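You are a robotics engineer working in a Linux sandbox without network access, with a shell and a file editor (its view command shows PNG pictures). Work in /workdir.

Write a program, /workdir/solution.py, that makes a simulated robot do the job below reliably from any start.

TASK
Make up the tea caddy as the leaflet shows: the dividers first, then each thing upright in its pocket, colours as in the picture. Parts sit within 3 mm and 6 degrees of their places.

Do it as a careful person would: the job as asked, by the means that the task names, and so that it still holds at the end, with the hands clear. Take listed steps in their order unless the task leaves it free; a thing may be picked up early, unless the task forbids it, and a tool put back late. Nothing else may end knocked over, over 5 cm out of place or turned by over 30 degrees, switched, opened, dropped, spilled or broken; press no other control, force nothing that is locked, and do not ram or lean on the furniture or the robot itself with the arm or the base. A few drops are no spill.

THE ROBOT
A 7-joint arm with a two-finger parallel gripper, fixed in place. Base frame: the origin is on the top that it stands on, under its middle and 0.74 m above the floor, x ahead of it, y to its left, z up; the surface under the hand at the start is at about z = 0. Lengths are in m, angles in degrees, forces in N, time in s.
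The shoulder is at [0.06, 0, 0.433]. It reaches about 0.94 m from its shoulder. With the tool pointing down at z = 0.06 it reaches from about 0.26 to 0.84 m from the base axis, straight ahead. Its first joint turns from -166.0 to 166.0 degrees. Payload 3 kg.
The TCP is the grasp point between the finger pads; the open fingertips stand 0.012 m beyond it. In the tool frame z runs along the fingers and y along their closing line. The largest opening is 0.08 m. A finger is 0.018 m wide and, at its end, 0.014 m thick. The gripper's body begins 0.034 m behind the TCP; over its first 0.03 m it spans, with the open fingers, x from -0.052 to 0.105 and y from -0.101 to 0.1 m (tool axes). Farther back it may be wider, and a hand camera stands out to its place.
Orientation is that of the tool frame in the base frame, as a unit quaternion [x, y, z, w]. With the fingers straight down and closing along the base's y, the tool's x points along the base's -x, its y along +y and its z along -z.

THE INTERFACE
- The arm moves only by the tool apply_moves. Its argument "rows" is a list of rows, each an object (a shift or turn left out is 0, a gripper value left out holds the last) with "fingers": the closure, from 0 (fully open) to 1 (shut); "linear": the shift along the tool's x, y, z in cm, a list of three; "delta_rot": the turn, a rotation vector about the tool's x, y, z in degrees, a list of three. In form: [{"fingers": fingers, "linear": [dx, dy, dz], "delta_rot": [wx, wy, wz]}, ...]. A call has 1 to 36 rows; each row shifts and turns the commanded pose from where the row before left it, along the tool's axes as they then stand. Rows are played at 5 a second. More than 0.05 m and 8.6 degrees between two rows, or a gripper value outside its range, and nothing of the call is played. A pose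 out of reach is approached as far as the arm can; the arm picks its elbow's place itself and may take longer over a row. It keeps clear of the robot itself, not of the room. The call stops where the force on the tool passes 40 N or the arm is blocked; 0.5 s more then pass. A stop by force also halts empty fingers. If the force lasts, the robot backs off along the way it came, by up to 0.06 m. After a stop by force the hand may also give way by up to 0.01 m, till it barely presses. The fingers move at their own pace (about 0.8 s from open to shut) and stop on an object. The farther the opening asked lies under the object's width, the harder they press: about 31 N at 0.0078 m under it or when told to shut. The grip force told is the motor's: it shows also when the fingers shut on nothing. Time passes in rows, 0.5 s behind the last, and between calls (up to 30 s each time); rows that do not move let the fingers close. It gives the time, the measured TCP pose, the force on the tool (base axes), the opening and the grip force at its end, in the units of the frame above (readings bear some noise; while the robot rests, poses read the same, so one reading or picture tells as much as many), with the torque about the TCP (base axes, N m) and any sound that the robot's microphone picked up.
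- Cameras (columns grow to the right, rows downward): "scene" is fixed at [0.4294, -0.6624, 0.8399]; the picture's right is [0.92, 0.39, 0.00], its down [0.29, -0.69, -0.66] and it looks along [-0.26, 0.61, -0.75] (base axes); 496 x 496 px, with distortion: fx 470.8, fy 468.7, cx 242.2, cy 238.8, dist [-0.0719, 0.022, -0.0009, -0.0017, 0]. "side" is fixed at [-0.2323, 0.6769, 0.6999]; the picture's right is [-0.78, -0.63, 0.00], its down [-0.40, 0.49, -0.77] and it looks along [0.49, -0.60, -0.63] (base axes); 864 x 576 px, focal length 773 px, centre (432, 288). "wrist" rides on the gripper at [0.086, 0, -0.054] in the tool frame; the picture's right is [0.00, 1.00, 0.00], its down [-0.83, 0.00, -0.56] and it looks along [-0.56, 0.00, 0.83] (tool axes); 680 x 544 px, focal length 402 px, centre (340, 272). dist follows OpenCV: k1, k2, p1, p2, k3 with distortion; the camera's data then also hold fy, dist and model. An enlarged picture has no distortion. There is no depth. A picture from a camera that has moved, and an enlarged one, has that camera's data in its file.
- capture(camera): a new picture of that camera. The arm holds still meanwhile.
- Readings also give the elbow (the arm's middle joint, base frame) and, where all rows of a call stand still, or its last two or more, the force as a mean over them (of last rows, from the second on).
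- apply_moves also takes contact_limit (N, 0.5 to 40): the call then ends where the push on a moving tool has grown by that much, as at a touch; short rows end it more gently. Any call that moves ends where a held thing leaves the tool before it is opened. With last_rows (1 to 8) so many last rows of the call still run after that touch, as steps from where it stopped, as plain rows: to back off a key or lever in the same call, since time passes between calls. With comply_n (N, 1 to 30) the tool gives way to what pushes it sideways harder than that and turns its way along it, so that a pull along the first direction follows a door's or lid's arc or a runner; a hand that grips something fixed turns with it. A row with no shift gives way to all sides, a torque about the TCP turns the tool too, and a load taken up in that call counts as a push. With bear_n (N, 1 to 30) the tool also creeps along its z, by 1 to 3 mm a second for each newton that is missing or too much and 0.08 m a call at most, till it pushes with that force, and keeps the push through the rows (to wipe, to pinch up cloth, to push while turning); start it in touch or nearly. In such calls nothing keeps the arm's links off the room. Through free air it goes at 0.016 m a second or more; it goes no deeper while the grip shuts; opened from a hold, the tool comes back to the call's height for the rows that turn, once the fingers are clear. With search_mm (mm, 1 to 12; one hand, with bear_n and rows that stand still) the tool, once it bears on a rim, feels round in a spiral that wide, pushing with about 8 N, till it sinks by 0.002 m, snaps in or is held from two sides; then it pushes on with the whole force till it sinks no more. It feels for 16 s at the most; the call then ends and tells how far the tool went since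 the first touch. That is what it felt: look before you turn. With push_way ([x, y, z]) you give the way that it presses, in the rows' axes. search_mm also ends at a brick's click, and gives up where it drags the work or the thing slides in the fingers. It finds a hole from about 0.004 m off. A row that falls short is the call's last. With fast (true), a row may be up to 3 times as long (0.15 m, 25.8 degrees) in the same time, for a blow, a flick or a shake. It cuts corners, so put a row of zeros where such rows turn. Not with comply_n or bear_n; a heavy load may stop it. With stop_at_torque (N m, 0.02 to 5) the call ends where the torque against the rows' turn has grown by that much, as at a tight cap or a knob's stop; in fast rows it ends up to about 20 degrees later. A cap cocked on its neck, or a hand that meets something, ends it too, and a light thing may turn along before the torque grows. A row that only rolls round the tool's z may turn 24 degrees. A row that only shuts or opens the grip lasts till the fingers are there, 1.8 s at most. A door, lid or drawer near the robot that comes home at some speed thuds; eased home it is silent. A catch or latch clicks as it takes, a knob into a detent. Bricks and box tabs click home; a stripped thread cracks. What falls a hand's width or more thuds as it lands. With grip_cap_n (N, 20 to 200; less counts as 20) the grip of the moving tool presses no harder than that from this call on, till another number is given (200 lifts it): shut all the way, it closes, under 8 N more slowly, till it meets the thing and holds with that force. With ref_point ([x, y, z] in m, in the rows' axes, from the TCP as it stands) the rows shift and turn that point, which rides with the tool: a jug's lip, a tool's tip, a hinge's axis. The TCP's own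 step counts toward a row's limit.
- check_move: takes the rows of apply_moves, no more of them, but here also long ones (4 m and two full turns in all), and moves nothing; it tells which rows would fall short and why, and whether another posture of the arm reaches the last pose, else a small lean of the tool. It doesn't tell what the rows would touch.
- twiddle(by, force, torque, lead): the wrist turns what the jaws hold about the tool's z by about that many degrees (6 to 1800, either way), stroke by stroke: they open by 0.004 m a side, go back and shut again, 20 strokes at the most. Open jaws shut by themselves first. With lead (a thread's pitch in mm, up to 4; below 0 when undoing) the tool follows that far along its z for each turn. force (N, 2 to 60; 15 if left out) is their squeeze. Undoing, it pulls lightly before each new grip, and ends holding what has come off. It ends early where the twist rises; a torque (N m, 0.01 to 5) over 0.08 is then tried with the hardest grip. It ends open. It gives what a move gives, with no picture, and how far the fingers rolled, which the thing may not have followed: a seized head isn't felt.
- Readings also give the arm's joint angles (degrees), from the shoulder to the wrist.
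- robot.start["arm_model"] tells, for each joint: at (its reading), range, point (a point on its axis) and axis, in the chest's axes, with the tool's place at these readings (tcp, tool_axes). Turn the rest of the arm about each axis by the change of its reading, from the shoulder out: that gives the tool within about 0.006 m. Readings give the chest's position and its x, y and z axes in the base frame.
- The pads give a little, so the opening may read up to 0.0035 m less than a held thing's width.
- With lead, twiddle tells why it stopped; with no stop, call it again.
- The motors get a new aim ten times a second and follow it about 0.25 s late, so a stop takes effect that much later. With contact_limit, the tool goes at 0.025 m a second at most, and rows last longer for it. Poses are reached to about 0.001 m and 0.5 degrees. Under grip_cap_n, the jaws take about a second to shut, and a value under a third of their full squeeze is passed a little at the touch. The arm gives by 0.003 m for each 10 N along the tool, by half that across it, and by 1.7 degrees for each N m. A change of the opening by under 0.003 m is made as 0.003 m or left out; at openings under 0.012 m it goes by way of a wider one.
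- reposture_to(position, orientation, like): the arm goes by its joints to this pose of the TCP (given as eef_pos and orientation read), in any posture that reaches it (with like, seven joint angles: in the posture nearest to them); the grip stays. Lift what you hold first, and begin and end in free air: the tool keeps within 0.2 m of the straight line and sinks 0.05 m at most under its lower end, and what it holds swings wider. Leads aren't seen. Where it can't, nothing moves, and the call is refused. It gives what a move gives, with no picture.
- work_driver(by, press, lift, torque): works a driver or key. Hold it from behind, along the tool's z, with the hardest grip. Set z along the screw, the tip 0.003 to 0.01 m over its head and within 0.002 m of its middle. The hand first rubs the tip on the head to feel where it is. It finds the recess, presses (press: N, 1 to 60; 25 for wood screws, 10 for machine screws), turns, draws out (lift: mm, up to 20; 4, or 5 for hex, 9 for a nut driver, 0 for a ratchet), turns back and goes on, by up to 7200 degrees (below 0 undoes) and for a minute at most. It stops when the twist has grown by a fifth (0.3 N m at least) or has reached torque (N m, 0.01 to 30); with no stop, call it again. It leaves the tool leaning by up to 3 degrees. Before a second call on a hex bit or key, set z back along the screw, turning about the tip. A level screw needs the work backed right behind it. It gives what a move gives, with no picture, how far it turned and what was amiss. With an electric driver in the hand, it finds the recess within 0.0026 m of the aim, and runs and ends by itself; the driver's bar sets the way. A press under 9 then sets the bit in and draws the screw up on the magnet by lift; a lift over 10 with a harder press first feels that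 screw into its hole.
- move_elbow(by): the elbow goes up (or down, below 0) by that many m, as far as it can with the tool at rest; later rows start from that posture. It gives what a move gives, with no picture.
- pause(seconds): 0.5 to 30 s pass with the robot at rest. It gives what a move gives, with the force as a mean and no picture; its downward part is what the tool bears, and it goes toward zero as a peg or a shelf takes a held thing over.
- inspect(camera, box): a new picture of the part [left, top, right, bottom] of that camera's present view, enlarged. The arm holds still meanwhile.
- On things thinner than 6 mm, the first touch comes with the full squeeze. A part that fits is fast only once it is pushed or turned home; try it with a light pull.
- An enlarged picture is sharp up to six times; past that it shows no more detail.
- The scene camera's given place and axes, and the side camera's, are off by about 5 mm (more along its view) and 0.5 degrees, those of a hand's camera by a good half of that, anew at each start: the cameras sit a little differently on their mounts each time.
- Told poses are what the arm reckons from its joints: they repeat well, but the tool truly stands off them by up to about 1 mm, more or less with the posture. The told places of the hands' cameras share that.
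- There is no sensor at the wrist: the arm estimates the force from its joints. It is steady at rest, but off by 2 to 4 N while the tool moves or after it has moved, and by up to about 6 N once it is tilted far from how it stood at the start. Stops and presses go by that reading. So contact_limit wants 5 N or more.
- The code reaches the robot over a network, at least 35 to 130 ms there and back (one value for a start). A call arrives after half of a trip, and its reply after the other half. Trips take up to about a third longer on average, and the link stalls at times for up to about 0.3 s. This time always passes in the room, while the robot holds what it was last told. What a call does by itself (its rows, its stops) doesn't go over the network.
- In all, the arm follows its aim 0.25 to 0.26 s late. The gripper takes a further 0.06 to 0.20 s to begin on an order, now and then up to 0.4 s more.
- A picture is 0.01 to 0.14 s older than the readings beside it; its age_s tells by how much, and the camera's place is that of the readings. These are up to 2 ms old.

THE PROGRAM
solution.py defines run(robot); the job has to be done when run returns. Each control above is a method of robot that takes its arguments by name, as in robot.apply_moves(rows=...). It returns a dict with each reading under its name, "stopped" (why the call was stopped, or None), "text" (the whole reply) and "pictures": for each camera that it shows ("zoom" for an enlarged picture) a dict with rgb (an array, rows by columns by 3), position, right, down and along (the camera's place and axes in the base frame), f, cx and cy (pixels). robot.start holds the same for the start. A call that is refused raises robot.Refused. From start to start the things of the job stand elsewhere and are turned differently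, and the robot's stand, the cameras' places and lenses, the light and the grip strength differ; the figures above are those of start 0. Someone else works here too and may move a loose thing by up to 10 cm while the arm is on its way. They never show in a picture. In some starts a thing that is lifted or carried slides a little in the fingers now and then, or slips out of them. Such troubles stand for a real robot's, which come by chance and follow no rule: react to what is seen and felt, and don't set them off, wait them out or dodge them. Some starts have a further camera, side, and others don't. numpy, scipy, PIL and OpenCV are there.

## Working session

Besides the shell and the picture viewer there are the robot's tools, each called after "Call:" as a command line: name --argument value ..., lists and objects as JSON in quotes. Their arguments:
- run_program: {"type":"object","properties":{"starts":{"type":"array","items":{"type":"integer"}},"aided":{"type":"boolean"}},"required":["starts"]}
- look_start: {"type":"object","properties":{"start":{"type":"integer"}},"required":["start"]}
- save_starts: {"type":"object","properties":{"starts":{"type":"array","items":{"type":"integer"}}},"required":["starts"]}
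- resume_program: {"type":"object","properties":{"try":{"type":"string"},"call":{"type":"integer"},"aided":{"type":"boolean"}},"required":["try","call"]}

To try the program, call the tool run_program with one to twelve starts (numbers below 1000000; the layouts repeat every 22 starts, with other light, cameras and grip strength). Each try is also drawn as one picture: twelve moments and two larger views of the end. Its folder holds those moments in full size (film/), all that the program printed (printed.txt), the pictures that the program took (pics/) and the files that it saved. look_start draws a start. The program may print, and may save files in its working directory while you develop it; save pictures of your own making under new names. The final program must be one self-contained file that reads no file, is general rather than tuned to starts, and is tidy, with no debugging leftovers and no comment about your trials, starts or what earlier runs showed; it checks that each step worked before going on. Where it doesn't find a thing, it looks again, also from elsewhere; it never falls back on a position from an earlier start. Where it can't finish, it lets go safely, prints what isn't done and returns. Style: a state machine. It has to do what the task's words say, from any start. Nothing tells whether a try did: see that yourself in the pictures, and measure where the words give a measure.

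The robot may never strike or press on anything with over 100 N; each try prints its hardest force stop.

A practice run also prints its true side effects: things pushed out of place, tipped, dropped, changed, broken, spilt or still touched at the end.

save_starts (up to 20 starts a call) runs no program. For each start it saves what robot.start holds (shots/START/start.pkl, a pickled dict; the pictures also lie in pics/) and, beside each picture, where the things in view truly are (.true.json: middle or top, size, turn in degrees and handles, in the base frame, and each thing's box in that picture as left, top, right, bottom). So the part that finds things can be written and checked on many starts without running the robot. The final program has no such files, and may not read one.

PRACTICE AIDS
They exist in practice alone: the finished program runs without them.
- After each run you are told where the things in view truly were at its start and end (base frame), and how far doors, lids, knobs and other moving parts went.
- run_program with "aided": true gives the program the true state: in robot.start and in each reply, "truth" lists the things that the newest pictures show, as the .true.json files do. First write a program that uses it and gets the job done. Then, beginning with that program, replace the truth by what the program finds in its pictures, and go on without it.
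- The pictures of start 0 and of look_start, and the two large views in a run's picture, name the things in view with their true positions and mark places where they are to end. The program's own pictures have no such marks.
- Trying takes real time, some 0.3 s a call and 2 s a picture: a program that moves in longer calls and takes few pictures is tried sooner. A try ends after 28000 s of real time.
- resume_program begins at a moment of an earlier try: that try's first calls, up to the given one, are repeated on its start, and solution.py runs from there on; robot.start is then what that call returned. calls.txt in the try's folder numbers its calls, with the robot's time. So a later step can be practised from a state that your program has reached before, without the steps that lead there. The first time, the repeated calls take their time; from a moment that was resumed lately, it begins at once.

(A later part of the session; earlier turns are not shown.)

```bash
cd /workdir; cat src/40_detect.py src/50_plan.py
```

```text
# --------------------------------------------------------------- detection

@dataclass(frozen=True)
class Colour:
    hue: float
    spread: float
    saturation: tuple

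    def matches(self, hsv):
        low, high = self.saturation
        return (np.abs(wrapped(hsv[..., 0] - self.hue)) <= self.spread) & (hsv[..., 1] >= low) & (hsv[..., 1] <= high)


RED, YELLOW, GOLD = Colour(3, 14, (0.3, 1)), Colour(47, 13, (0.35, 1)), Colour(41, 13, (0.25, 1))
GREEN, TEAL = Colour(116, 25, (0.2, 1)), Colour(168, 22, (0.18, 1))
BLUE, PURPLE = Colour(220, 13, (0.25, 1)), Colour(290, 35, (0.07, 1))
BROWN, BAMBOO = Colour(23, 15, (0.1, 1)), Colour(40, 10.5, (0.17, 1))
WHITE, ANY = Colour(0, 180, (0, 0.35)), Colour(0, 180, (0, 1))
TRAY = 4 * MM


class Features:
    """What a search needs of a view: colours, straight lines and the directions of edges."""

    def __init__(self, view):
        self.view, self.masks = view, {}
        self.hsv = cv2.cvtColor(cv2.GaussianBlur(view.image, (0, 0), 0.8), cv2.COLOR_RGB2HSV)
        self.free = np.ones(self.hsv.shape[:2], np.uint8)
        for solid in placed(view.tool, finger_solids(view.gap, 2 * MM)):
            corners = view.project(moved(solid.pose, lattice(*[(-h, h) for h in solid.half])))[0]
            cv2.fillConvexPoly(self.free, cv2.convexHull(corners.astype(np.int32)), 0)
        self.free[[0, -1]] = self.free[:, [0, -1]] = 0

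    @cached_property
    def grain(self):
        """Per pixel, a number whose angle is twice the gradient's and whose size nears 1 on a clear edge."""
        smooth = cv2.GaussianBlur(vivid(self.view.image), (0, 0), 0.8)
        slope = (cv2.Sobel(smooth, -1, 1, 0) + 1j * cv2.Sobel(smooth, -1, 0, 1)) / 8
        doubled = (slope ** 2).sum(2)
        doubled /= np.abs(doubled) + (0.08 * (cv2.blur(smooth.mean(2), (5, 5)) + 18)) ** 2
        return ndimage.gaussian_filter(doubled, 0.7) * self.free

    @cached_property
    def segments(self):
        shades = (16 * np.sqrt(vivid(self.view.image).clip(0, 250))).astype(np.uint8)
        found = [cv2.createLineSegmentDetector().detect(shades[..., channel].copy())[0] for channel in (0, 2)]
        return np.vstack([np.empty((0, 2, 2))] + [ends.reshape(-1, 2, 2) for ends in found if ends is not None])

    def mask(self, colour):
        if colour not in self.masks:
            self.masks[colour] = colour.matches(self.hsv) * self.free
        return self.masks[colour]

    def ground(self, pixels, height):
        """Where the rays of these pixels meet a level plane."""
        camera = self.view.camera
        rays = (pixels - self.view.centre) / self.view.focal @ camera[:3, :2].T + camera[:3, 2]
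        return camera[:2, 3] + rays[..., :2] * (camera[2, 3] - height) / np.maximum(-rays[..., 2:], 0.05)

    def guesses(self, shape, colour, foot):
        """Rows of x, y and yaw that put a side of the shape on a line, or its round top on its colour."""
        if not shape.sides:
            rows, columns = np.nonzero(self.mask(colour)[::2, ::2])
            return np.c_[self.ground(2.0 * np.c_[columns, rows], foot + shape.size[2]), np.zeros(len(rows))]
        out = []
        for side in shape.sides:
            span, ends = side[1] - side[0], self.ground(self.segments, foot + side[0, 2])
            ends = np.vstack([ends, ends[:, ::-1]])
            run, length = ends[:, 1] - ends[:, 0], np.linalg.norm(span)
            spare = length - np.linalg.norm(run, axis=1)
            slides = np.arange(-length / 2, length / 2, max(2.5 * MM, length / 80))
            fitting = (spare > -0.15 * length) & (spare < 0.75 * length) & (length > 0.01)
            which, slide = np.nonzero((np.abs(slides) < np.abs(spare)[:, None] / 2 + 4 * MM) & fitting[:, None])
            yaws = np.degrees(np.arctan2(run[which, 1], run[which, 0]) - np.arctan2(span[1], span[0]))
            middles = ends[which].mean(1) + unit(run[which]) * slides[slide, None]
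            out.append(np.c_[middles - (turn(2, yaws) @ side.mean(0))[:, :2], yaws])
        return np.vstack(out)

    def pixels(self, guesses, points):
        """Where a shape's points show for each guess, as complex numbers."""
        yaws, (x, y, z) = np.radians(guesses[:, 2]), points.T
        terms = np.c_[guesses[:, :2], np.cos(yaws), np.sin(yaws), np.ones(len(yaws))].astype(np.float32)
        back, none = inverse(self.view.camera)[:3], np.zeros(len(points))
        one = none + 1
        world = np.array([[one, none, none, none], [none, one, none, none], [x, y, none, none],
                          [-y, x, none, none], [none, none, z, one]])
        across, down, depth = terms @ np.einsum("ij,tjp->itp", back, world).astype(np.float32)
        return (across + 1j * down) * (self.view.focal / np.maximum(depth, 1e-3)) + complex(*self.view.centre)

    def index(self, pixels):
        width, height = self.view.size
        return (pixels.imag + 0.5).clip(0, height - 1).astype(int), (pixels.real + 0.5).clip(0, width - 1).astype(int)

    def coloured(self, guesses, points, colour):
        """For each guess, the share of these points that have the colour."""
        index = self.index(self.pixels(guesses, points))
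        return self.mask(colour)[index].sum(1) / np.maximum(self.free[index].sum(1), 0.5 * len(points))

    def candidates(self, shape, colour, foot, allowed, count=3):
        """The poses, among the allowed, at which the picture looks most like the shape."""
        guesses = self.guesses(shape, colour, foot)
        points, tangents = shape.edges["point"] + foot * Z, shape.edges["tangent"]
        score = self.coloured(guesses, shape.skin + foot * Z, colour)
        upper = shape.edges["normals"][..., 2].max(1) > 0.3
        for axis, least in enumerate((0.55, 0.12)):
            guesses, score = guesses[score > least], score[score > least]
            group = np.flatnonzero(upper & (np.abs(tangents[:, axis]) > 0.45))
            group = group[::max(1, len(group) // 14)]
            pixels = self.pixels(guesses, points[group])
            along = np.conj(self.pixels(guesses, points[group] + 2 * MM * tangents[group]) - pixels)
            index = self.index(pixels)
            match = -(self.grain[index] * along ** 2).real / (np.abs(along) ** 2 + 1e-6)
            score *= 0.1 + np.maximum(match.sum(1), 0) / np.maximum(self.free[index].sum(1), 0.6 * len(group))
        order = np.argsort(-score)[:5000]
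        guesses, out = guesses[order[(score[order] > 0.05) & allowed(guesses[order, :2])]], []
        while len(guesses) and len(out) < count:
            out.append(flat(*guesses[0, :2], foot, guesses[0, 2]))
            guesses = guesses[np.linalg.norm(guesses[:, :2] - guesses[0, :2], axis=1) > 0.012]
        return out


def credit(sighting, shape, colour):
    """How much a sighting speaks for the thing being there; below 0 it speaks against it."""
    features, skin = sighting.view.features, moved(sighting.pose, shape.skin)
    index = features.index(features.pixels(np.zeros((1, 3)), skin))
    shown = features.free[index]
    share = features.mask(colour)[index].sum() / max(shown.sum(), 1)
    weight = min(1, 5 * sighting.length / (shape.edges["length"] @ shape.edges["trust"]), 2 * shown.mean())
    return (sighting.support * min(1, share / 0.85) - 0.35) * weight


def facing(sighting, shape, others):
    """Above 0 if the shape's gaps show where the sighting has them, below 0 if they show on the other side."""
    view, axis, total = sighting.view, shape.gap_axis, 0.0
    for gap in shape.gaps:
        strip = gap + np.array([-1, 0, 1])[:, None, None] * SLOT_WIDTH * MM * axis
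        spots = moved(sighting.pose, np.vstack([strip, strip * (1 - 2 * axis)]))
        if view.sees(spots.reshape(-1, 3), placed(sighting.pose, shape.solids) + others).all():
            colours = vivid(view.sample(view.project(spots)[0])).mean(1).reshape(2, 3, 3)
            here, opposite = np.linalg.norm(np.diff(colours, axis=1), axis=2).min(1)
            total += (here - opposite) / (colours.mean() + 18)
    return total


def detect(views, shape, colour, others, allowed, drift):
    """The places where the views may show a thing, the best first, each as its credit and its sightings.

    The drift is how many mm the views may disagree by.
    """
    found = []
    for view in views:
        for pose in view.features.candidates(shape, colour, TRAY / 2, allowed):
            if any(distance(pose, group[0].pose)[0] < (drift + 3) * MM for _, group in found):
                continue
            first = fit(view, shape, colour, pose, doubt(2, 2, 0.2, 2), others)
            if credit(first, shape, colour) > 0 and allowed(first.pose[None, :2, 3])[0]:
                group = [first] + [fit(other, shape, colour, first.pose, doubt(drift, 2, 0.2, 1), others)
                                   for other in views if other is not view]
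                credits = np.array([credit(sighting, shape, colour) for sighting in group])
                found.append((credits.sum(), list(compress(group, credits > 0))))
    return sorted(found, key=lambda entry: -entry[0])


# ---------------------------------------------------------------- planning

TABLE = Solid(flat(0, 0, TRAY - 0.5), (3, 3, 0.5))
ROBOT = [STAND, MAST] + TRUNK
TALLEST_PART = 0.074
ROUTE_MARGIN = 0.018
CARRY_HEIGHT = 0.095
JOINT_WEIGHT = np.array([0.6, 0.8, 0.6, 0.6, 0.7, 0.7, 0.25])


@dataclass(eq=False)
class Grip:
    """A tool pose in a part's frame, with the openings that go with it."""
    tool: np.ndarray
    ready: float
    asked: float
    held: float
    loose: float
    cost: float


def grips(spots, yaws, leans, held, ready, loose, asked=0.0, cost=0.0):
    """Grips at spots of a part; places and openings in mm."""
    openings = np.array([ready, asked, held, loose]) * MM
    return [Grip(pointing_down(np.array(spot) * MM, yaw, lean), *openings, cost + 4 * max(lean, -1.5 * lean))
            for spot in spots for yaw in yaws for lean in leans]


ALL_ROUND, LENGTHWISE, CROSSWISE = range(0, 360, 15), (90, -90), (0, 180)
LEANS = (0, 12, -12, 24, -22, 34)
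GRIPS = {
    LONG_DIVIDER: grips([(0, 0, 22)], CROSSWISE, LEANS, 4.2, 26, 18),
    SHORT_DIVIDER: grips([(-9, 0, 22)], CROSSWISE, LEANS, 4.2, 26, 18),
    BLOCK: grips([(0, 0, 36)], LENGTHWISE, LEANS[:3], 38.2, 56, 52)
    + grips([(0, 0, 37)], CROSSWISE, LEANS[:3], 47, 64, 56, cost=60),
    POD: grips([(0, 0, 33)], ALL_ROUND, LEANS + (45,), 32.5, 48, 42)
    + grips([(0, 0, 37.5)], ALL_ROUND, LEANS, 32.5, 44, 42, cost=100),
    CARTON: grips([(0, 0, 58)], CROSSWISE, LEANS, 47, 64, 56, asked=45)
    + grips([(0, 0, 65)], LENGTHWISE, LEANS, 30, 44, 38, asked=28, cost=120),
    POT: grips([(0, 0, 43)], LENGTHWISE, LEANS[:3], 73.6, 56, 62, asked=80)
    + grips([(52, 0, 43), (-52, 0, 43)], LENGTHWISE, LEANS[:3], 3.9, 20, 14, cost=200),
    LID: grips([(0, 0, 27)], range(0, 360, 30), LEANS[:4], 17, 36, 28),
    CUP: grips([(0, 0, 60)], ALL_ROUND, LEANS, 55.5, 74, 64)
    + grips([(0, 0, 65)], ALL_ROUND, LEANS, 55.5, 70, 64, cost=40)
    + [grip for yaw in ALL_ROUND for side in (-1, 1)
       for grip in grips([turn(2, yaw) @ (0, side * 26.7, 62)], [yaw], LEANS[:4], 3, 20, 12, cost=200)],
    CADDY: grips([(0, 64, 32), (0, -64, 32)], CROSSWISE, LEANS, 8.8, 30, 24),
}


def joint_distance(a, b):
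    return np.linalg.norm((a - b) * JOINT_WEIGHT, axis=-1)


def turns_of(shape):
    """The turns about its upright axis that leave a shape as it was."""
    return [flat(0, 0, 0, yaw) for yaw in (range(0, 360, shape.period) if shape.period else ALL_ROUND)]


def surface_points(solids, step):
    points = []
    for solid in solids:
        local = box_points(-np.array(solid.half), solid.half, step)
        if solid.round:
            local[:, :2] *= np.minimum(1, solid.half[0] / (np.hypot(local[:, 0], local[:, 1]) + 1e-9))[:, None]
        points.append(moved(solid.pose, local))
    return np.vstack(points)


@cache
def finger_points(opening):
    return surface_points(finger_solids(opening), 4.5 * MM)


def hand_cost(pose, opening, obstacles, own):
    """What it costs to bring the hand straight down to a pose; infinite where it would touch something."""
    near = [solid for solid in obstacles + ROBOT if solid.gap(pose[:3, 3]) < 0.17]
    fingers = least_gap(near + [TABLE], moved(pose, finger_points(opening))).min()
    body = moved(pose, HAND_BODY)
    body = least_gap(near + own + [TABLE], np.vstack([body, body + 0.04 * Z])).min()
    if fingers < 1.5 * MM or body < 4.5 * MM:
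        return np.inf
    return 25 * max(7 - fingers / MM, 0) + 6 * max(20 - body / MM, 0)


@dataclass(eq=False)
class Station:
    """A tool pose with the pose above it, and the postures up there that can go down to it."""
    pose: np.ndarray
    above: np.ndarray
    postures: np.ndarray
    costs: np.ndarray

    def nearest(self, joints, count):
        """The best postures to go to from these joint angles, and what each costs."""
        costs = self.costs + joint_distance(self.postures, joints)
        order = np.argsort(costs)[:count]
        return self.postures[order], costs[order]


class Site:
    """The surroundings of one place where the hand is to work."""

    def __init__(self, obstacles, own, tall, foot):
        self.obstacles, self.own, self.tall = obstacles, own, tall
        self.rise = max(CARRY_HEIGHT - foot, 0.06)
        self.known = {}

    def station(self, pose, opening):
        key = (opening, *pose.round(4).flat)
            self.known[key] = self.work_out(pose, opening)

    def work_out(self, pose, opening):
        cost = hand_cost(pose, opening, self.obstacles, self.own)
        if np.isinf(cost):
            return None
        above = shifted(pose, self.rise * Z)
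        postures, costs = good_postures([above, pose], self.tall)
        return Station(pose, above, postures, costs + cost) if len(costs) else None


def best_transfer(options, start, target, turns, pick, put, joints):
    """The grip, station and postures that take a part from its start pose to its target most easily."""
    best = (np.inf, None)
    for grip in sorted(options, key=lambda option: option.cost):
        if grip.cost + 60 > best[0]:
            break
        first = pick.station(start @ grip.tool, grip.ready)
        if first is None:
            continue
        costs = grip.cost + first.costs + 0.2 * joint_distance(first.postures, joints)
        if costs.min() > best[0]:
            continue
        for second in filter(None, (put.station(target @ spin @ grip.tool, grip.loose) for spin in turns)):
            totals = costs + (joint_distance(first.postures[:, None], second.postures) + second.costs).min(1)
            if totals.min() < best[0]:
                best = (totals.min(), (grip, replace(first, costs=totals)))
    return best[1]


def route(start, goal, tall, load, most_tilt, attempt=0):
    """Postures to pass between two postures, such that the hand and its load stay clear; None if there are none."""
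    points = np.vstack([HAND_OUTLINE, load])
    ends = Postures([start, goal])
    upright = ends.rotation[0].T @ Z
    least_up = min(np.cos(np.radians(most_tilt)), (ends.rotation[1] @ upright)[2] - 0.1)
    shares = np.linspace(0, 1, 14)

    def room(joints):
        arm = Postures(joints.reshape(-1, 7))
        world = arm.on_tool(points)
        gaps = np.minimum(least_gap(tall + ROBOT, world), world[..., 2] - TALLEST_PART).min(1)
        gaps = np.minimum(gaps, arm.link_gap(tall) + 0.008)
        return np.where((arm.rotation @ upright)[:, 2] > least_up, gaps, -1).reshape(joints.shape[:-1])

    def clear(first, last):
        gaps = room(np.atleast_2d(first)[:, None] + shares[:, None] * np.atleast_2d(last - first)[:, None])
        near_ends = np.minimum(gaps[:, :1] + 0.05 * shares, gaps[:, -1:] + 0.05 * (1 - shares)) - 2 * MM
        return (gaps >= np.minimum(ROUTE_MARGIN, near_ends)).all(1)

    if attempt < 2 and clear(start, goal)[0]:
        return []
    random, leaving, arriving = np.random.default_rng(attempt), np.empty((0, 7)), np.empty((0, 7))
    for scatter in (6, 12, 20, 30):
        vias = start + random.uniform(0, 1, (120, 1)) * (goal - start)
        vias = vias + scatter * (random.normal(size=vias.shape) - (0, 0.5, 0, 0.3, 0, 0, 0))
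        vias = vias[(Postures(vias).slack() > 3) & (room(vias) > ROUTE_MARGIN + 4 * MM)]
        vias = vias[np.argsort(joint_distance(start, vias) + joint_distance(vias, goal))][:50]
        if not len(vias):
            continue
        out, back = clear(start, vias), clear(vias, goal)
        if (out & back).any():
            return [vias[out & back][0]]
        leaving, arriving = np.vstack([leaving, vias[out][:3]]), np.vstack([arriving, vias[back][:3]])
    for via in leaving if len(arriving) else ():
        onward = arriving[clear(via, arriving)]
        if len(onward):
            return [via, onward[0]]
    return None


def looking_down(camera, yaw, lean):
    """The tool pose that has the camera at a place."""
    pose = pointing_down((0, 0, 0), yaw, lean)
    return shifted(pose, np.asarray(camera) - pose[:3, :3] @ CAMERA_AT)
```

```bash
cd /workdir; cat src/60_parts.py src/70_arm.py
```

```text
# ------------------------------------------------------------------ things

BACK_ROW, FRONT_ROW = 34.75, -27.25
SURE_CREDIT, LEAST_CREDIT = 0.5, 0.25
CLEAR_FACING = 0.5


@dataclass(eq=False)
class Thing:
    """Something on the table.  A part has a place in the frame of its holder, so deep under the holder's rim."""
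    name: str
    shape: Shape
    colour: Colour
    holder: "Thing" = None
    place: np.ndarray = None
    depth: float = 0.0
    loose_pose: np.ndarray = None
    seat: np.ndarray = None
    last_seen: np.ndarray = None
    facing: float = 0.0
    setbacks: int = 0
    bad_grips: list = field(default_factory=list)

    @property
    def seated(self):
        return self.seat is not None

    @property
    def pose(self):
        """Where it is, if that is known; a seated part rides with its holder."""
        if not self.seated:
            return self.loose_pose
        return None if self.holder.pose is None else self.holder.pose @ self.seat

    @pose.setter
    def pose(self, pose):
        if self.seated:
            self.seat = inverse(self.holder.pose) @ pose
        else:
            self.loose_pose = pose

    @property
    def solids(self):
        return [] if self.pose is None else placed(self.pose, self.shape.solids)

    @property
    def facing_known(self):
        return not self.shape.gaps or self.facing >= CLEAR_FACING

    def rides_on(self, other):
        return self.seated and (self.holder is other or self.holder.rides_on(other))

    def lose(self):
        self.last_seen = self.last_seen if self.pose is None else self.pose[:3, 3]
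        self.loose_pose, self.seat, self.facing = None, None, 0.0

    def settle(self):
        """Counts the part as seated if it lies close enough to its place, in any of its alike turns."""
        offset = inverse(self.holder.pose @ self.place) @ self.pose
        left = wrapped(yaw_of(offset), self.shape.period) if self.shape.period else 0
        offset = offset @ flat(0, 0, 0, left - yaw_of(offset))
        shift, angle = distance(offset, np.eye(4))
        if shift < 2.6 * MM and angle < 4:
            self.seat = self.place @ offset
        return self.seated


def leaflet_steps(caddy):
    """The parts, grouped by the leaflet's steps."""
    def part(name, shape, colour, x, y, z=FLOOR, yaw=0.0, holder=caddy):
        return Thing(name, shape, colour, holder, flat(x * MM, y * MM, z * MM, yaw), holder.shape.size[2] - z * MM)

    block = part("pod block", BLOCK, BROWN, 0, BACK_ROW)
    pot = part("sugar pot", POT, WHITE, 0, FRONT_ROW)
    return [[part("long divider", LONG_DIVIDER, BAMBOO, 0, SLOT_Y)],
            [part("left divider", SHORT_DIVIDER, BAMBOO, -SLOT_X, 0, yaw=90),
             part("right divider", SHORT_DIVIDER, BAMBOO, SLOT_X, 0, yaw=90)],
            [block],
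            [part(f"{name} pod", POD, colour, x, 0, HOLE_FLOOR, holder=block) for name, colour, x in
             (("purple", PURPLE, 0), ("gold", GOLD, -HOLE_PITCH), ("teal", TEAL, HOLE_PITCH))],
            [part(f"{name} carton", CARTON, colour, x, BACK_ROW) for name, colour, x in
             (("red", RED, -108.7), ("yellow", YELLOW, -76.8), ("blue", BLUE, 108.7), ("green", GREEN, 76.8))],
            [pot],
            [part("lid", LID, BAMBOO, 0, 0, 40 - LID_PLUG, holder=pot)],
            [part("left cup", CUP, WHITE, -92.75, FRONT_ROW), part("right cup", CUP, WHITE, 92.75, FRONT_ROW)]]


class Table:
    """What is known of the things on the table."""

    def __init__(self):
        self.caddy = Thing("caddy", CADDY, BROWN)
        self.leaflet = Thing("leaflet", LEAFLET, ANY)
        self.tub = Thing("tub", TUB, TEAL)
        self.steps = leaflet_steps(self.caddy)
        self.parts = [part for step in self.steps for part in step]
        self.by_size = sorted(self.parts, key=lambda part: -part.shape.size.prod())
        self.things = [self.caddy, self.leaflet, self.tub] + self.parts
        self.free_spots = []

    def solids(self, *left_out):
        return [solid for thing in self.things if thing not in left_out for solid in thing.solids]

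    def tall(self):
        """What stands higher than the parts do; until the leaflet is found, it may be anywhere."""
        return self.leaflet.solids or [Solid(flat(1.4, 0, 0.1), (1, 1, 0.17))]

    def site(self, part, pose):
        return Site(self.solids(part), placed(pose, part.shape.solids), self.tall(), pose[2, 3])

    def note_free_spot(self, part):
        """Keeps the spot that a part is lifted from, as one that is known to be flat."""
        if part.shape not in (LONG_DIVIDER, SHORT_DIVIDER) and tilt_of(part.pose) < 1 and part.pose[2, 3] < 7 * MM:
            self.free_spots.append(part.pose[:3, 3])

    def spots_for(self, part):
        """Poses at which a part may be set down, those with the most room first."""
        spots = np.reshape(self.free_spots, (-1, 3))
        room = np.minimum(least_gap(self.solids(part), spots + 0.02 * Z), STAND.gap(spots + 0.07 * Z) - 0.06)
        order = [index for index in np.argsort(-room) if room[index] > np.hypot(*part.shape.size[:2]) / 2 + 0.01]
        return [flat(*spots[index], yaw_of(part.pose) + yaw) for index in order
                for yaw in ((0, 90) if part.shape.period else (0,))]

    def sight(self, thing, view, prior):
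        return fit(view, thing.shape, thing.colour, thing.pose, prior, self.solids(thing))

    def note_facing(self, thing, sightings):
        """Gathers evidence of which way round a thing stands, and turns its pose if that is wrong."""
        thing.facing += sum(facing(sighting, thing.shape, self.solids(thing)) for sighting in sightings)
        if thing.facing < 0:
            thing.pose, thing.facing = thing.pose @ flat(0, 0, 0, 180), -thing.facing

    def discover(self, thing, views, least_credit, drift=2):
        """Looks for a thing, in the free space that the views show."""
        others = self.solids(thing)

        def allowed(spots):
            reach = np.hypot(*spots.T)
            return (reach > 0.12) & (reach < 0.9) & (least_gap(others, np.c_[spots, np.full(len(spots), 0.008)]) > 0.004)

        found = detect(views, thing.shape, thing.colour, others, allowed, drift)
        if not found or found[0][0] < least_credit:
            return False
        thing.pose = max(found[0][1], key=lambda sighting: sighting.support * sighting.length).pose
        return True

    def refine(self, things, views, mount, spread):
        """Fits the things to all the views at once, and returns the camera's mount that goes with that."""
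        for shift in (spread, 1):
            groups = [[self.sight(thing, view, doubt(shift, 2, 0.3, 0.4 * shift)) for view in views] for thing in things]
            groups = [[seen for seen in group if seen.support > 0.35 and seen.length > 0.06] for group in groups]
            level = [flat(*thing.pose[:2, 3], 0 if thing is self.caddy else TRAY / 2, yaw_of(thing.pose))
                     for thing in things]
            priors = [doubt(8, 0.7 if thing is self.caddy else 2, 0.15, 2) for thing in things]
            mount, poses = adjust(mount, groups, level, priors)
            for thing, pose in zip(things, poses):
                thing.pose = pose
            for view in views:
                view.mount = mount
        return mount


# --------------------------------------------------------------------- arm

LEAST_ROW = 3 * MM
TOUCH = 8.0
NO_LOAD = np.empty((0, 3))


def row_between(start, end):
    step = inverse(start) @ end
    return {"linear": (100 * step[:3, 3]).tolist(),
            "delta_rot": Rotation.from_matrix(step[:3, :3]).as_rotvec(degrees=True).tolist()}


class Arm:
    """The robot's controls.

    Its pose is kept in the same reckoning as that of the hand camera.  Its aim is the pose that it
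    was last told, from which the next rows go on.
    """

    def __init__(self, robot):
        self.robot, self.mount, self.bias = robot, MOUNT, np.zeros(3)
        self.read(robot.start)

    def read(self, reply):
        self.pose = self.aim = frame(reply["eef_pos"] + self.bias, Rotation.from_quat(reply["orientation"]).as_matrix())
        self.joints = np.array(reply["joint angles"], float)
        self.gap, self.stopped = reply["finger_gap"], bool(reply.get("stopped"))

    def call(self, control, **arguments):
        """Whether a moving control ran to its end."""
        self.stopped = False
        try:
            self.read(control(**arguments))
        except self.robot.Refused:
            return False
        return not self.stopped

    def look(self):
        picture = self.robot.capture(camera="wrist")["pictures"]["wrist"]
        axes = np.column_stack([picture["right"], picture["down"], picture["along"]])
        tool = frame(picture["position"], Rotation.from_matrix(axes).as_matrix()) @ inverse(MOUNT)
        self.bias = self.bias + 0.3 * (tool[:3, 3] - self.pose[:3, 3])
        self.pose, self.aim = tool, between(self.aim, tool, 0.35)
        return View(picture, tool, self.gap, self.mount)

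    def play(self, path, touch=None, **first_row):
        """Takes the tool through poses, a row for each; whether it got to the last."""
        rows = [row_between(a, b) for a, b in pairwise([self.aim] + path)]
        rows[0].update(first_row)
        limit = {"contact_limit": touch} if touch else {}
        shift, angle = np.inf, np.inf
        if self.call(self.robot.apply_moves, rows=rows, **limit):
            shift, angle = distance(self.pose, path[-1])
        if shift < 4 * MM and angle < 2:
            self.aim = path[-1]
        return self.aim is path[-1]

    def set_gap(self, gap):
        return self.play([self.aim] * 2, fingers=float(np.clip(1 - gap / WIDEST, 0, 1)))

    def go(self, goal, step=0.02, touch=None):
        """Moves straight to a pose, or up to a touch.  The arm ignores tiny rows, so those go by way of a hop."""
        length, angle = distance(self.aim, goal)
        count = int(np.clip(np.ceil(max(length / step, angle / 5)), 1, 35))
        hop = length < LEAST_ROW
        end = shifted(goal, 1.3 * LEAST_ROW * Z) if hop else goal
        path = [between(self.aim, end, share) for share in np.linspace(0, 1, count + 1)[1:]]
        return self.play(path + [goal] if hop else path, touch)

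    def rise_to(self, height):
        return height < self.pose[2, 3] + LEAST_ROW or self.go(shifted(self.aim, (height - self.aim[2, 3]) * Z))

    def follow(self, postures):
        """Goes through postures by the joints, in hops that are short enough to keep to the planned way."""
        for start, end in pairwise([self.joints] + postures):
            for share in np.linspace(0, 1, int(joint_distance(start, end) / 75) + 2)[1:]:
                joints = start + share * (end - start)
                pose = Postures(joints).pose()
                if not self.call(self.robot.reposture_to, position=(pose[:3, 3] - self.bias).tolist(),
                                 orientation=Rotation.from_matrix(pose[:3, :3]).as_quat().tolist(), like=joints.tolist()):
                    return False
        return True

    def swing(self, station, tall, load=NO_LOAD, most_tilt=180):
        """Brings the tool above a station, in the best of its postures that a clear route leads to."""
        for attempt, rank in enumerate((0, 1, 0, 3, 0, 6)):
            posture = station.nearest(self.joints, rank + 1)[0][-1]
            vias = route(self.joints, posture, tall, load, most_tilt, attempt)
            if vias is not None and self.follow(vias + [posture]):
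                return self.go(station.above)
            if self.stopped:
                break
        return False
```

```bash
cd /workdir; cat src/80_job.py
```

```text
# ------------------------------------------------------------ the machine

SEEN, CLEARLY_BETTER = 0.42, 0.1
JUST_GRASPED = (0.5, 0.7, 0.5, 0.4, 0.15, 0.5)
HELD_STEADY = (0.15, 0.3, 0.15, 0.3, 0.1, 0.3)
HELD_SLID = (1.0, 0.7, 3.5, 1.2, 3.0, 1.2)
MOST_SETBACKS = 6
MOST_STEPS = 900
SURVEY_HEIGHT = 0.42
ENTRY_OFFSETS = MM * np.array([(0, 0), (0, 0), (0.6, 0), (-0.6, 0), (0, 0.6), (0, -0.6),
                               (0.9, 0.7), (-0.9, -0.7), (0.9, -0.7), (-0.9, 0.7)])


class State(Enum):
    SURVEY = auto()
    FIND = auto()
    CHOOSE = auto()
    APPROACH = auto()
    GRASP = auto()
    SLIDE = auto()
    CARRY = auto()
    ALIGN = auto()
    INSERT = auto()
    RELEASE = auto()
    INSPECT = auto()
    RETIRE = auto()
    DONE = auto()


@dataclass
class Transfer:
    """A part on its way to its place, or to a spot on the table."""
    part: Thing
    grip: Grip
    station: Station
    spot: np.ndarray = None
    spin: np.ndarray = None
    grasped: np.ndarray = None
    in_hand: np.ndarray = None
    misses: int = 0

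    @property
    def target(self):
        return self.part.holder.pose @ self.part.place if self.spot is None else self.spot

    @property
    def depth(self):
        return self.part.depth if self.spot is None else 4 * MM

    def tool_at(self, height):
        """The tool pose that holds the part so high over its target."""
        pose = shifted(self.target @ self.spin @ inverse(self.in_hand), height * Z)
        return shifted(pose, flat(0, 0, 0, yaw_of(pose))[:3, :2] @ ENTRY_OFFSETS[self.misses])


def azimuth_of(point):
    return np.degrees(np.arctan2(point[1], point[0]))


def overviews(reach=0.44, height=0.62, azimuths=(-63, -21, 21, 63), yaw=0):
    return [looking_down(turn(2, azimuth) @ (reach, 0, height), azimuth + yaw, CAMERA_LEAN) for azimuth in azimuths]


def close_views(point, height, yaws):
    """Tool poses that look down on a point, with the camera turned in different ways."""
    azimuth = azimuth_of(point)
    camera = turn(2, azimuth) @ (max(np.hypot(*point[:2]), 0.34), 0, height)
    return [looking_down(camera, azimuth + yaw, 25 if yaw else CAMERA_LEAN) for yaw in yaws]


def side_views(pose):
    """Tool poses that look at the long sides of a thing, aslant."""
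    return [looking_down(pose[:3, 3] + turn(2, yaw) @ (-back, 0, height), yaw, lean)
            for back, height, lean in ((0.15, 0.24, 5), (0.09, 0.3, 22), (0.2, 0.32, 8))
            for yaw in yaw_of(pose) + np.array([90, -90])]


def corner_error(shape, pose, wanted):
    """How far sideways the foot of a thing is from where it should be, at worst."""
    corners = lattice([-0.5, 0.5], [-0.5, 0.5], [0]) * shape.size * bool(shape.period)
    return np.linalg.norm((moved(pose, corners) - moved(wanted, corners))[:, :2], axis=1).max()


class Job:
    """The state machine: each state is a method that acts, checks the outcome and names the next state."""

    def __init__(self, robot):
        self.arm, self.table = Arm(robot), Table()
        self.transfer = None
        self.slid = False

    def run(self):
        state = State.SURVEY
        for _ in range(MOST_STEPS):
            state = getattr(self, state.name.lower())()
            if state is State.DONE:
                return
        self.retire()

    # Looking

    @property
    def holding(self):
        return self.transfer is not None and self.transfer.in_hand is not None

    def swing(self, station):
        if not self.holding:
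            return self.arm.swing(station, self.table.tall())
        shape = self.transfer.part.shape
        load = moved(self.transfer.in_hand, surface_points(shape.solids, 0.03))
        return self.arm.swing(station, self.table.tall(), load, 22 if shape is POT else 60)

    def views_from(self, poses):
        """Yields a view from each of the poses that the arm can get to."""
        for pose in poses:
            tall = self.table.tall()
            postures, costs = good_postures([pose], tall)
            clear = least_gap(tall + ROBOT, moved(pose, HAND_OUTLINE)).min() > 0.03
            if clear and len(costs) and self.swing(Station(pose, pose, postures, costs)):
                yield self.look()

    def look(self, spreads=HELD_STEADY):
        """A new view; a held part is measured in it."""
        view = self.arm.look()
        if self.holding:
            transfer, part = self.transfer, self.transfer.part
            guess = view.tool @ transfer.grasped
            seen, slid = (fit(view, part.shape, part.colour, guess, doubt_in_hand(view.tool, guess, each))
                          for each in (spreads, HELD_SLID))
            if slid.support > seen.support + CLEARLY_BETTER:
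                seen, spreads = slid, HELD_SLID
            part.pose, transfer.in_hand = seen.pose, inverse(view.tool) @ seen.pose
            if spreads is not HELD_STEADY:
                transfer.grasped = transfer.in_hand
            view.load = part.solids
        return view

    def track(self, thing, view, tilt=0.12):
        """Updates the pose of a standing thing from a view; False if it is not about where it was."""
        level = flat(*thing.pose[:3, 3], yaw_of(thing.pose))
        seen, pushed = (fit(view, thing.shape, thing.colour, level, prior, self.table.solids(thing))
                        for prior in (doubt(0.8, 0.5, tilt, 0.4), doubt(4, 1 + tilt, tilt, 2.5)))
        if pushed.support > seen.support + CLEARLY_BETTER:
            seen = pushed
        if seen.support > SEEN:
            thing.pose = seen.pose
        return seen.support > SEEN

    def learn_facing(self, thing):
        for view in self.views_from(side_views(thing.pose)):
            if not self.track(thing, view):
                return thing.lose()
            self.table.note_facing(thing, [self.table.sight(thing, view, doubt(0.5, 0.5, 0.1, 0.3))])
            if thing.facing_known:
                return

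    def survey(self):
        """Finds the caddy, calibrates the camera on it and finds the rest."""
        arm, table, caddy = self.arm, self.table, self.table.caddy
        arm.rise_to(SURVEY_HEIGHT)
        views = list(self.views_from(overviews()))
        further = self.views_from(overviews(0.36, 0.55, (40, 0, -40, -90, 90), 60))
        for thing in (caddy, table.leaflet):
            while not table.discover(thing, views, SURE_CREDIT, drift=5):
                views.append(next(further, None))
                if views[-1] is None:
                    return State.RETIRE
        views += self.views_from(close_views(caddy.pose[:3, 3], 0.36, (90, 0, -90)))
        arm.mount = table.refine([caddy], views, arm.mount, 4)
        table.discover(table.tub, views, 0.1)
        found = [caddy] + [part for part in table.by_size if table.discover(part, views, SURE_CREDIT)]
        arm.mount = table.refine(found, views, arm.mount, 1.5)
        for thing in found:
            if thing.shape.gaps:
                table.note_facing(thing, [table.sight(thing, view, doubt(1, 1, 0.2, 0.4)) for view in views])
        return State.CHOOSE

    def missing(self):
        return [thing for thing in [self.table.caddy] + self.table.parts
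                if thing.pose is None and not thing.seated and thing.setbacks < MOST_SETBACKS]

    def find(self):
        """Looks for a missing thing, first around where it was last seen and then all over the table."""
        thing, views = self.missing()[0], []
        nearby = [] if thing.last_seen is None else close_views(thing.last_seen, 0.42, (0, 70, -70))
        poses = nearby + overviews(0.36, 0.5, (-95, -60, -25, 25, 60, 95), 50) + overviews(0.58, 0.5, (70, 35, -35, -70))
        self.arm.rise_to(0.16)
        for view in self.views_from(poses):
            views.append(view)
            if self.table.discover(thing, views[-4:], SURE_CREDIT):
                break
        else:
            if not self.table.discover(thing, views, LEAST_CREDIT):
                thing.setbacks += MOST_SETBACKS // 2
        if thing.pose is not None and thing.shape.gaps:
            self.table.note_facing(thing, [self.table.sight(thing, view, doubt(1, 1, 0.2, 0.4)) for view in views])
        return State.CARRY if self.holding else State.CHOOSE

    # Planning

    def choose(self):
        """Picks the next part in the leaflet's order that the hand can take to its place."""
        table, self.transfer = self.table, None
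        if self.missing():
            return State.FIND
        if table.caddy.pose is None:
            return State.RETIRE
        if not self.slid:
            self.slid, self.transfer = True, self.plan_slide()
        for step in table.steps:
            waiting = [part for part in step if not part.seated and part.pose is not None
                       and part.setbacks < MOST_SETBACKS and (part.holder is table.caddy or part.holder.seated)]
            for part in [table.caddy] + waiting:
                if not part.facing_known and self.transfer is None:
                    self.learn_facing(part)
                    if part.pose is None:
                        return State.FIND
            for plan in (self.plan, self.plan_detour):
                for part in waiting:
                    self.transfer = self.transfer or plan(part)
            if self.transfer:
                return State.APPROACH
            if step[0].shape in (LONG_DIVIDER, SHORT_DIVIDER) and not all(part.seated for part in step):
                break
        return State.INSPECT

    def plan(self, part, spot=None):
        target = part.holder.pose @ part.place if spot is None else spot
        options = [grip for grip in GRIPS[part.shape] if grip not in part.bad_grips]
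        found = best_transfer(options, part.pose, target, turns_of(part.shape), self.table.site(part, part.pose),
                              self.table.site(part, target), self.arm.joints)
        return found and Transfer(part, *found, spot)

    def plan_if(self, part, mover, pose):
        """Whether a part could be taken to its place if a thing stood elsewhere."""
        actual, mover.pose = mover.pose, pose
        possible = self.plan(part) is not None
        mover.pose = actual
        return possible

    def plan_detour(self, part):
        """Plans to set a part, or a neighbour that is in its way, down on a free spot."""
        def away(other):
            return distance(other.pose, part.pose)[0]

        loose = [other for other in self.table.parts if not other.seated and other.pose is not None
                 and other.shape not in (LONG_DIVIDER, SHORT_DIVIDER) and away(other) < 0.15]
        for mover in sorted(loose, key=away):
            if mover is not part and not self.plan_if(part, mover, None):
                continue
            for spot in self.table.spots_for(mover)[:6]:
                transfer = self.plan(mover, spot)
                if transfer and self.plan_if(part, mover, spot):
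                    return transfer
        return None

    def plan_slide(self):
        """Plans to slide the caddy a little outward if it stands too near the robot to work in."""
        caddy = self.table.caddy
        room = STAND.gap(moved(caddy.pose, CADDY.edges["point"]) * (1, 1, 0) + STAND.pose[2, 3] * Z).min()
        if room > 0.05:
            return None
        side = np.sign(caddy.pose[:3, 1] @ caddy.pose[:3, 3])
        caddy.bad_grips = [grip for grip in GRIPS[CADDY] if grip.tool[1, 3] * side < 0]
        return self.plan(caddy, shifted(caddy.pose, min(0.04, 0.075 - room) * side * caddy.pose[:3, 1]))

    # Handling

    def setback(self, reason, lost=False):
        """Gives up this try at a part, with the hand open and clear."""
        part, grip = self.transfer.part, self.transfer.grip
        print(f"{part.name}: {reason}")
        part.setbacks += 1
        self.transfer.in_hand = None
        self.arm.set_gap(grip.ready)
        self.arm.rise_to(self.transfer.station.above[2, 3])
        if lost:
            part.lose()
        return State.CHOOSE

    def approach(self):
        """Brings the open hand down to just over the part, watching the part on the way."""
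        arm, part, grip = self.arm, self.transfer.part, self.transfer.grip
        planned = part.pose
        arm.set_gap(grip.ready)
        if not self.swing(self.transfer.station):
            part.bad_grips.append(grip)
            return self.setback("no way to it")
        if not self.track(part, self.look()):
            return self.setback("not where it was", lost=True)
        if corner_error(part.shape, part.pose, planned) > 5 * MM:
            return State.CHOOSE
        over = part.shape.size[2] - grip.tool[2, 3] + FINGERTIP + 12 * MM
        if not arm.go(shifted(part.pose @ grip.tool, over * Z), touch=TOUCH):
            part.bad_grips.append(grip)
            return self.setback("the hand was stopped over it")
        if not self.track(part, self.look()):
            return self.setback("not where it was", lost=True)
        return State.GRASP

    def gripping(self):
        return abs(self.arm.gap - self.transfer.grip.held) < 2.5 * MM

    def grasp(self):
        arm, transfer = self.arm, self.transfer
        part, grip = transfer.part, transfer.grip
        if not arm.go(part.pose @ grip.tool, 4 * MM, TOUCH):
            part.bad_grips.append(grip)
            return self.setback("the fingers were stopped beside it")
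        arm.set_gap(grip.asked)
        if not self.gripping():
            return self.setback("the fingers did not close on it", lost=True)
        if part is self.table.caddy:
            return State.SLIDE
        self.table.note_free_spot(part)
        transfer.grasped = transfer.in_hand = inverse(arm.look().tool) @ part.pose
        self.look(JUST_GRASPED)
        if not (arm.rise_to(transfer.station.above[2, 3]) and self.gripping()):
            return self.setback("it did not come up", lost=True)
        self.look()
        return State.CARRY

    def slide(self):
        arm, caddy, grip = self.arm, self.table.caddy, self.transfer.grip
        arm.go(self.transfer.spot @ grip.tool, 4 * MM, 2 * TOUCH)
        caddy.pose = arm.pose @ inverse(grip.tool)
        caddy.pose = flat(*caddy.pose[:2, 3], 0, yaw_of(caddy.pose))
        arm.set_gap(grip.loose)
        arm.rise_to(self.transfer.station.above[2, 3])
        if not self.track(caddy, self.look()):
            caddy.lose()
        return State.CHOOSE

    def dropped(self):
        self.transfer.part.pose = self.arm.pose @ self.transfer.in_hand
        return self.setback("it slipped out of the fingers", lost=True)

    def carry(self):
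        """Takes the part to over its target."""
        arm, transfer = self.arm, self.transfer
        if self.table.caddy.pose is None:
            return State.FIND if self.missing() else State.RETIRE
        site, choices = self.table.site(transfer.part, transfer.target), []
        for spin in turns_of(transfer.part.shape):
            station = site.station(transfer.target @ spin @ inverse(transfer.in_hand), transfer.grip.loose)
            if station:
                choices.append((station.nearest(arm.joints, 1)[1][0], spin, station))
        for _, transfer.spin, transfer.station in sorted(choices, key=lambda choice: choice[0])[:4]:
            arrived = self.swing(transfer.station)
            if not self.gripping():
                return self.dropped()
            if arrived:
                return State.ALIGN
        return self.put_aside("no way to its place")

    def put_aside(self, reason):
        """Sends the held part to a free spot instead, to be gripped anew."""
        transfer, part = self.transfer, self.transfer.part
        print(f"{part.name}: {reason}")
        part.setbacks += 1
        part.bad_grips.append(transfer.grip)
        spots = self.table.spots_for(part)
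        if not spots or part.setbacks > MOST_SETBACKS + 3:
            return State.RETIRE
        transfer.spot, transfer.misses = spots[part.setbacks % len(spots)], 0
        self.arm.rise_to(transfer.station.above[2, 3])
        return State.CARRY

    def measure(self):
        """Measures the held part and its holder in one picture; False if the holder is gone."""
        view, transfer = self.look(), self.transfer
        return transfer.spot is not None or self.track(transfer.part.holder, view)

    def entry_heights(self):
        """The heights at which the part's foot is about to pass a close neighbour, and the rim."""
        part, rim = self.transfer.part, self.transfer.depth + 4 * MM
        heights = np.arange(rim + 6 * MM, TALLEST_PART, 2 * MM)
        foot = moved(self.transfer.target, surface_points(part.shape.solids[:1], 0.008) * (1, 1, 0))
        tight = least_gap(self.table.solids(part), foot + heights[:, None, None] * Z).min(1) < 4 * MM
        return [heights[tight].max() + 2 * MM, rim] if tight.any() else [rim]

    def align(self):
        """Lowers the part to just over its pocket, correcting its way by the pictures."""
        arm, transfer = self.arm, self.transfer
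        expected = transfer.target
        if not self.measure():
            self.table.caddy.lose()
            return State.FIND
        if distance(expected, transfer.target)[0] > 8 * MM:
            return State.CARRY
        for height in self.entry_heights():
            for _ in range(3):
                free = arm.go(transfer.tool_at(height), touch=TOUCH)
                if not self.gripping():
                    return self.dropped()
                if not free:
                    return self.missed()
                self.measure()
                wanted = transfer.tool_at(height) @ transfer.in_hand
                if corner_error(transfer.part.shape, transfer.part.pose, wanted) < 0.25 * MM:
                    break
        return State.INSERT

    def missed(self):
        transfer = self.transfer
        self.arm.rise_to(transfer.tool_at(self.entry_heights()[0] + 6 * MM)[2, 3])
        if transfer.misses + 1 == len(ENTRY_OFFSETS):
            return self.put_aside("it does not go in")
        transfer.misses += 1
        return State.ALIGN

    def insert(self):
        """Lowers the part until it stands on the floor, and checks by eye that it does."""
        arm, transfer = self.arm, self.transfer
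        arm.go(transfer.tool_at(-1 * MM), 2 * MM, TOUCH)
        if not self.gripping():
            return self.dropped()
        self.measure()
        offset = inverse(transfer.target @ transfer.spin) @ transfer.part.pose
        highest = moved(offset, lattice([-0.5, 0.5], [-0.5, 0.5], [0]) * transfer.part.shape.size)[:, 2].max()
        return State.RELEASE if highest < 2.5 * MM else self.missed()

    def release(self):
        """Lets go, draws the hand back and checks that the part has stayed in its place."""
        arm, transfer, part = self.arm, self.transfer, self.transfer.part
        arm.set_gap(transfer.grip.loose)
        transfer.in_hand = None
        arm.rise_to(transfer.station.above[2, 3])
        view = self.look()
        if not self.track(part, view):
            return self.setback("not where it was put", lost=True)
        if transfer.spot is None:
            self.track(part.holder, view)
            if not part.settle():
                return self.setback("not in its place")
        return State.CHOOSE

    # Finishing

    def inspect(self):
        """Looks over the whole caddy."""
        self.arm.rise_to(0.16)
        list(self.views_from(close_views(self.table.caddy.pose[:3, 3], 0.36, (0,))))
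        return State.RETIRE

    def retire(self):
        """Lets go of anything that is held, lifts the hand clear and reports."""
        if self.holding:
            lowest = (self.arm.pose @ self.transfer.in_hand)[2, 3]
            self.arm.go(shifted(self.arm.pose, -lowest * Z), 5 * MM, TOUCH)
            self.arm.set_gap(self.transfer.grip.loose)
        self.arm.rise_to(0.2)
        undone = [part.name for part in self.table.parts if not part.seated]
        print("Not in place: " + ", ".join(undone) if undone else "The tea caddy is made up.")
        return State.DONE


def run(robot):
    Job(robot).run()
```

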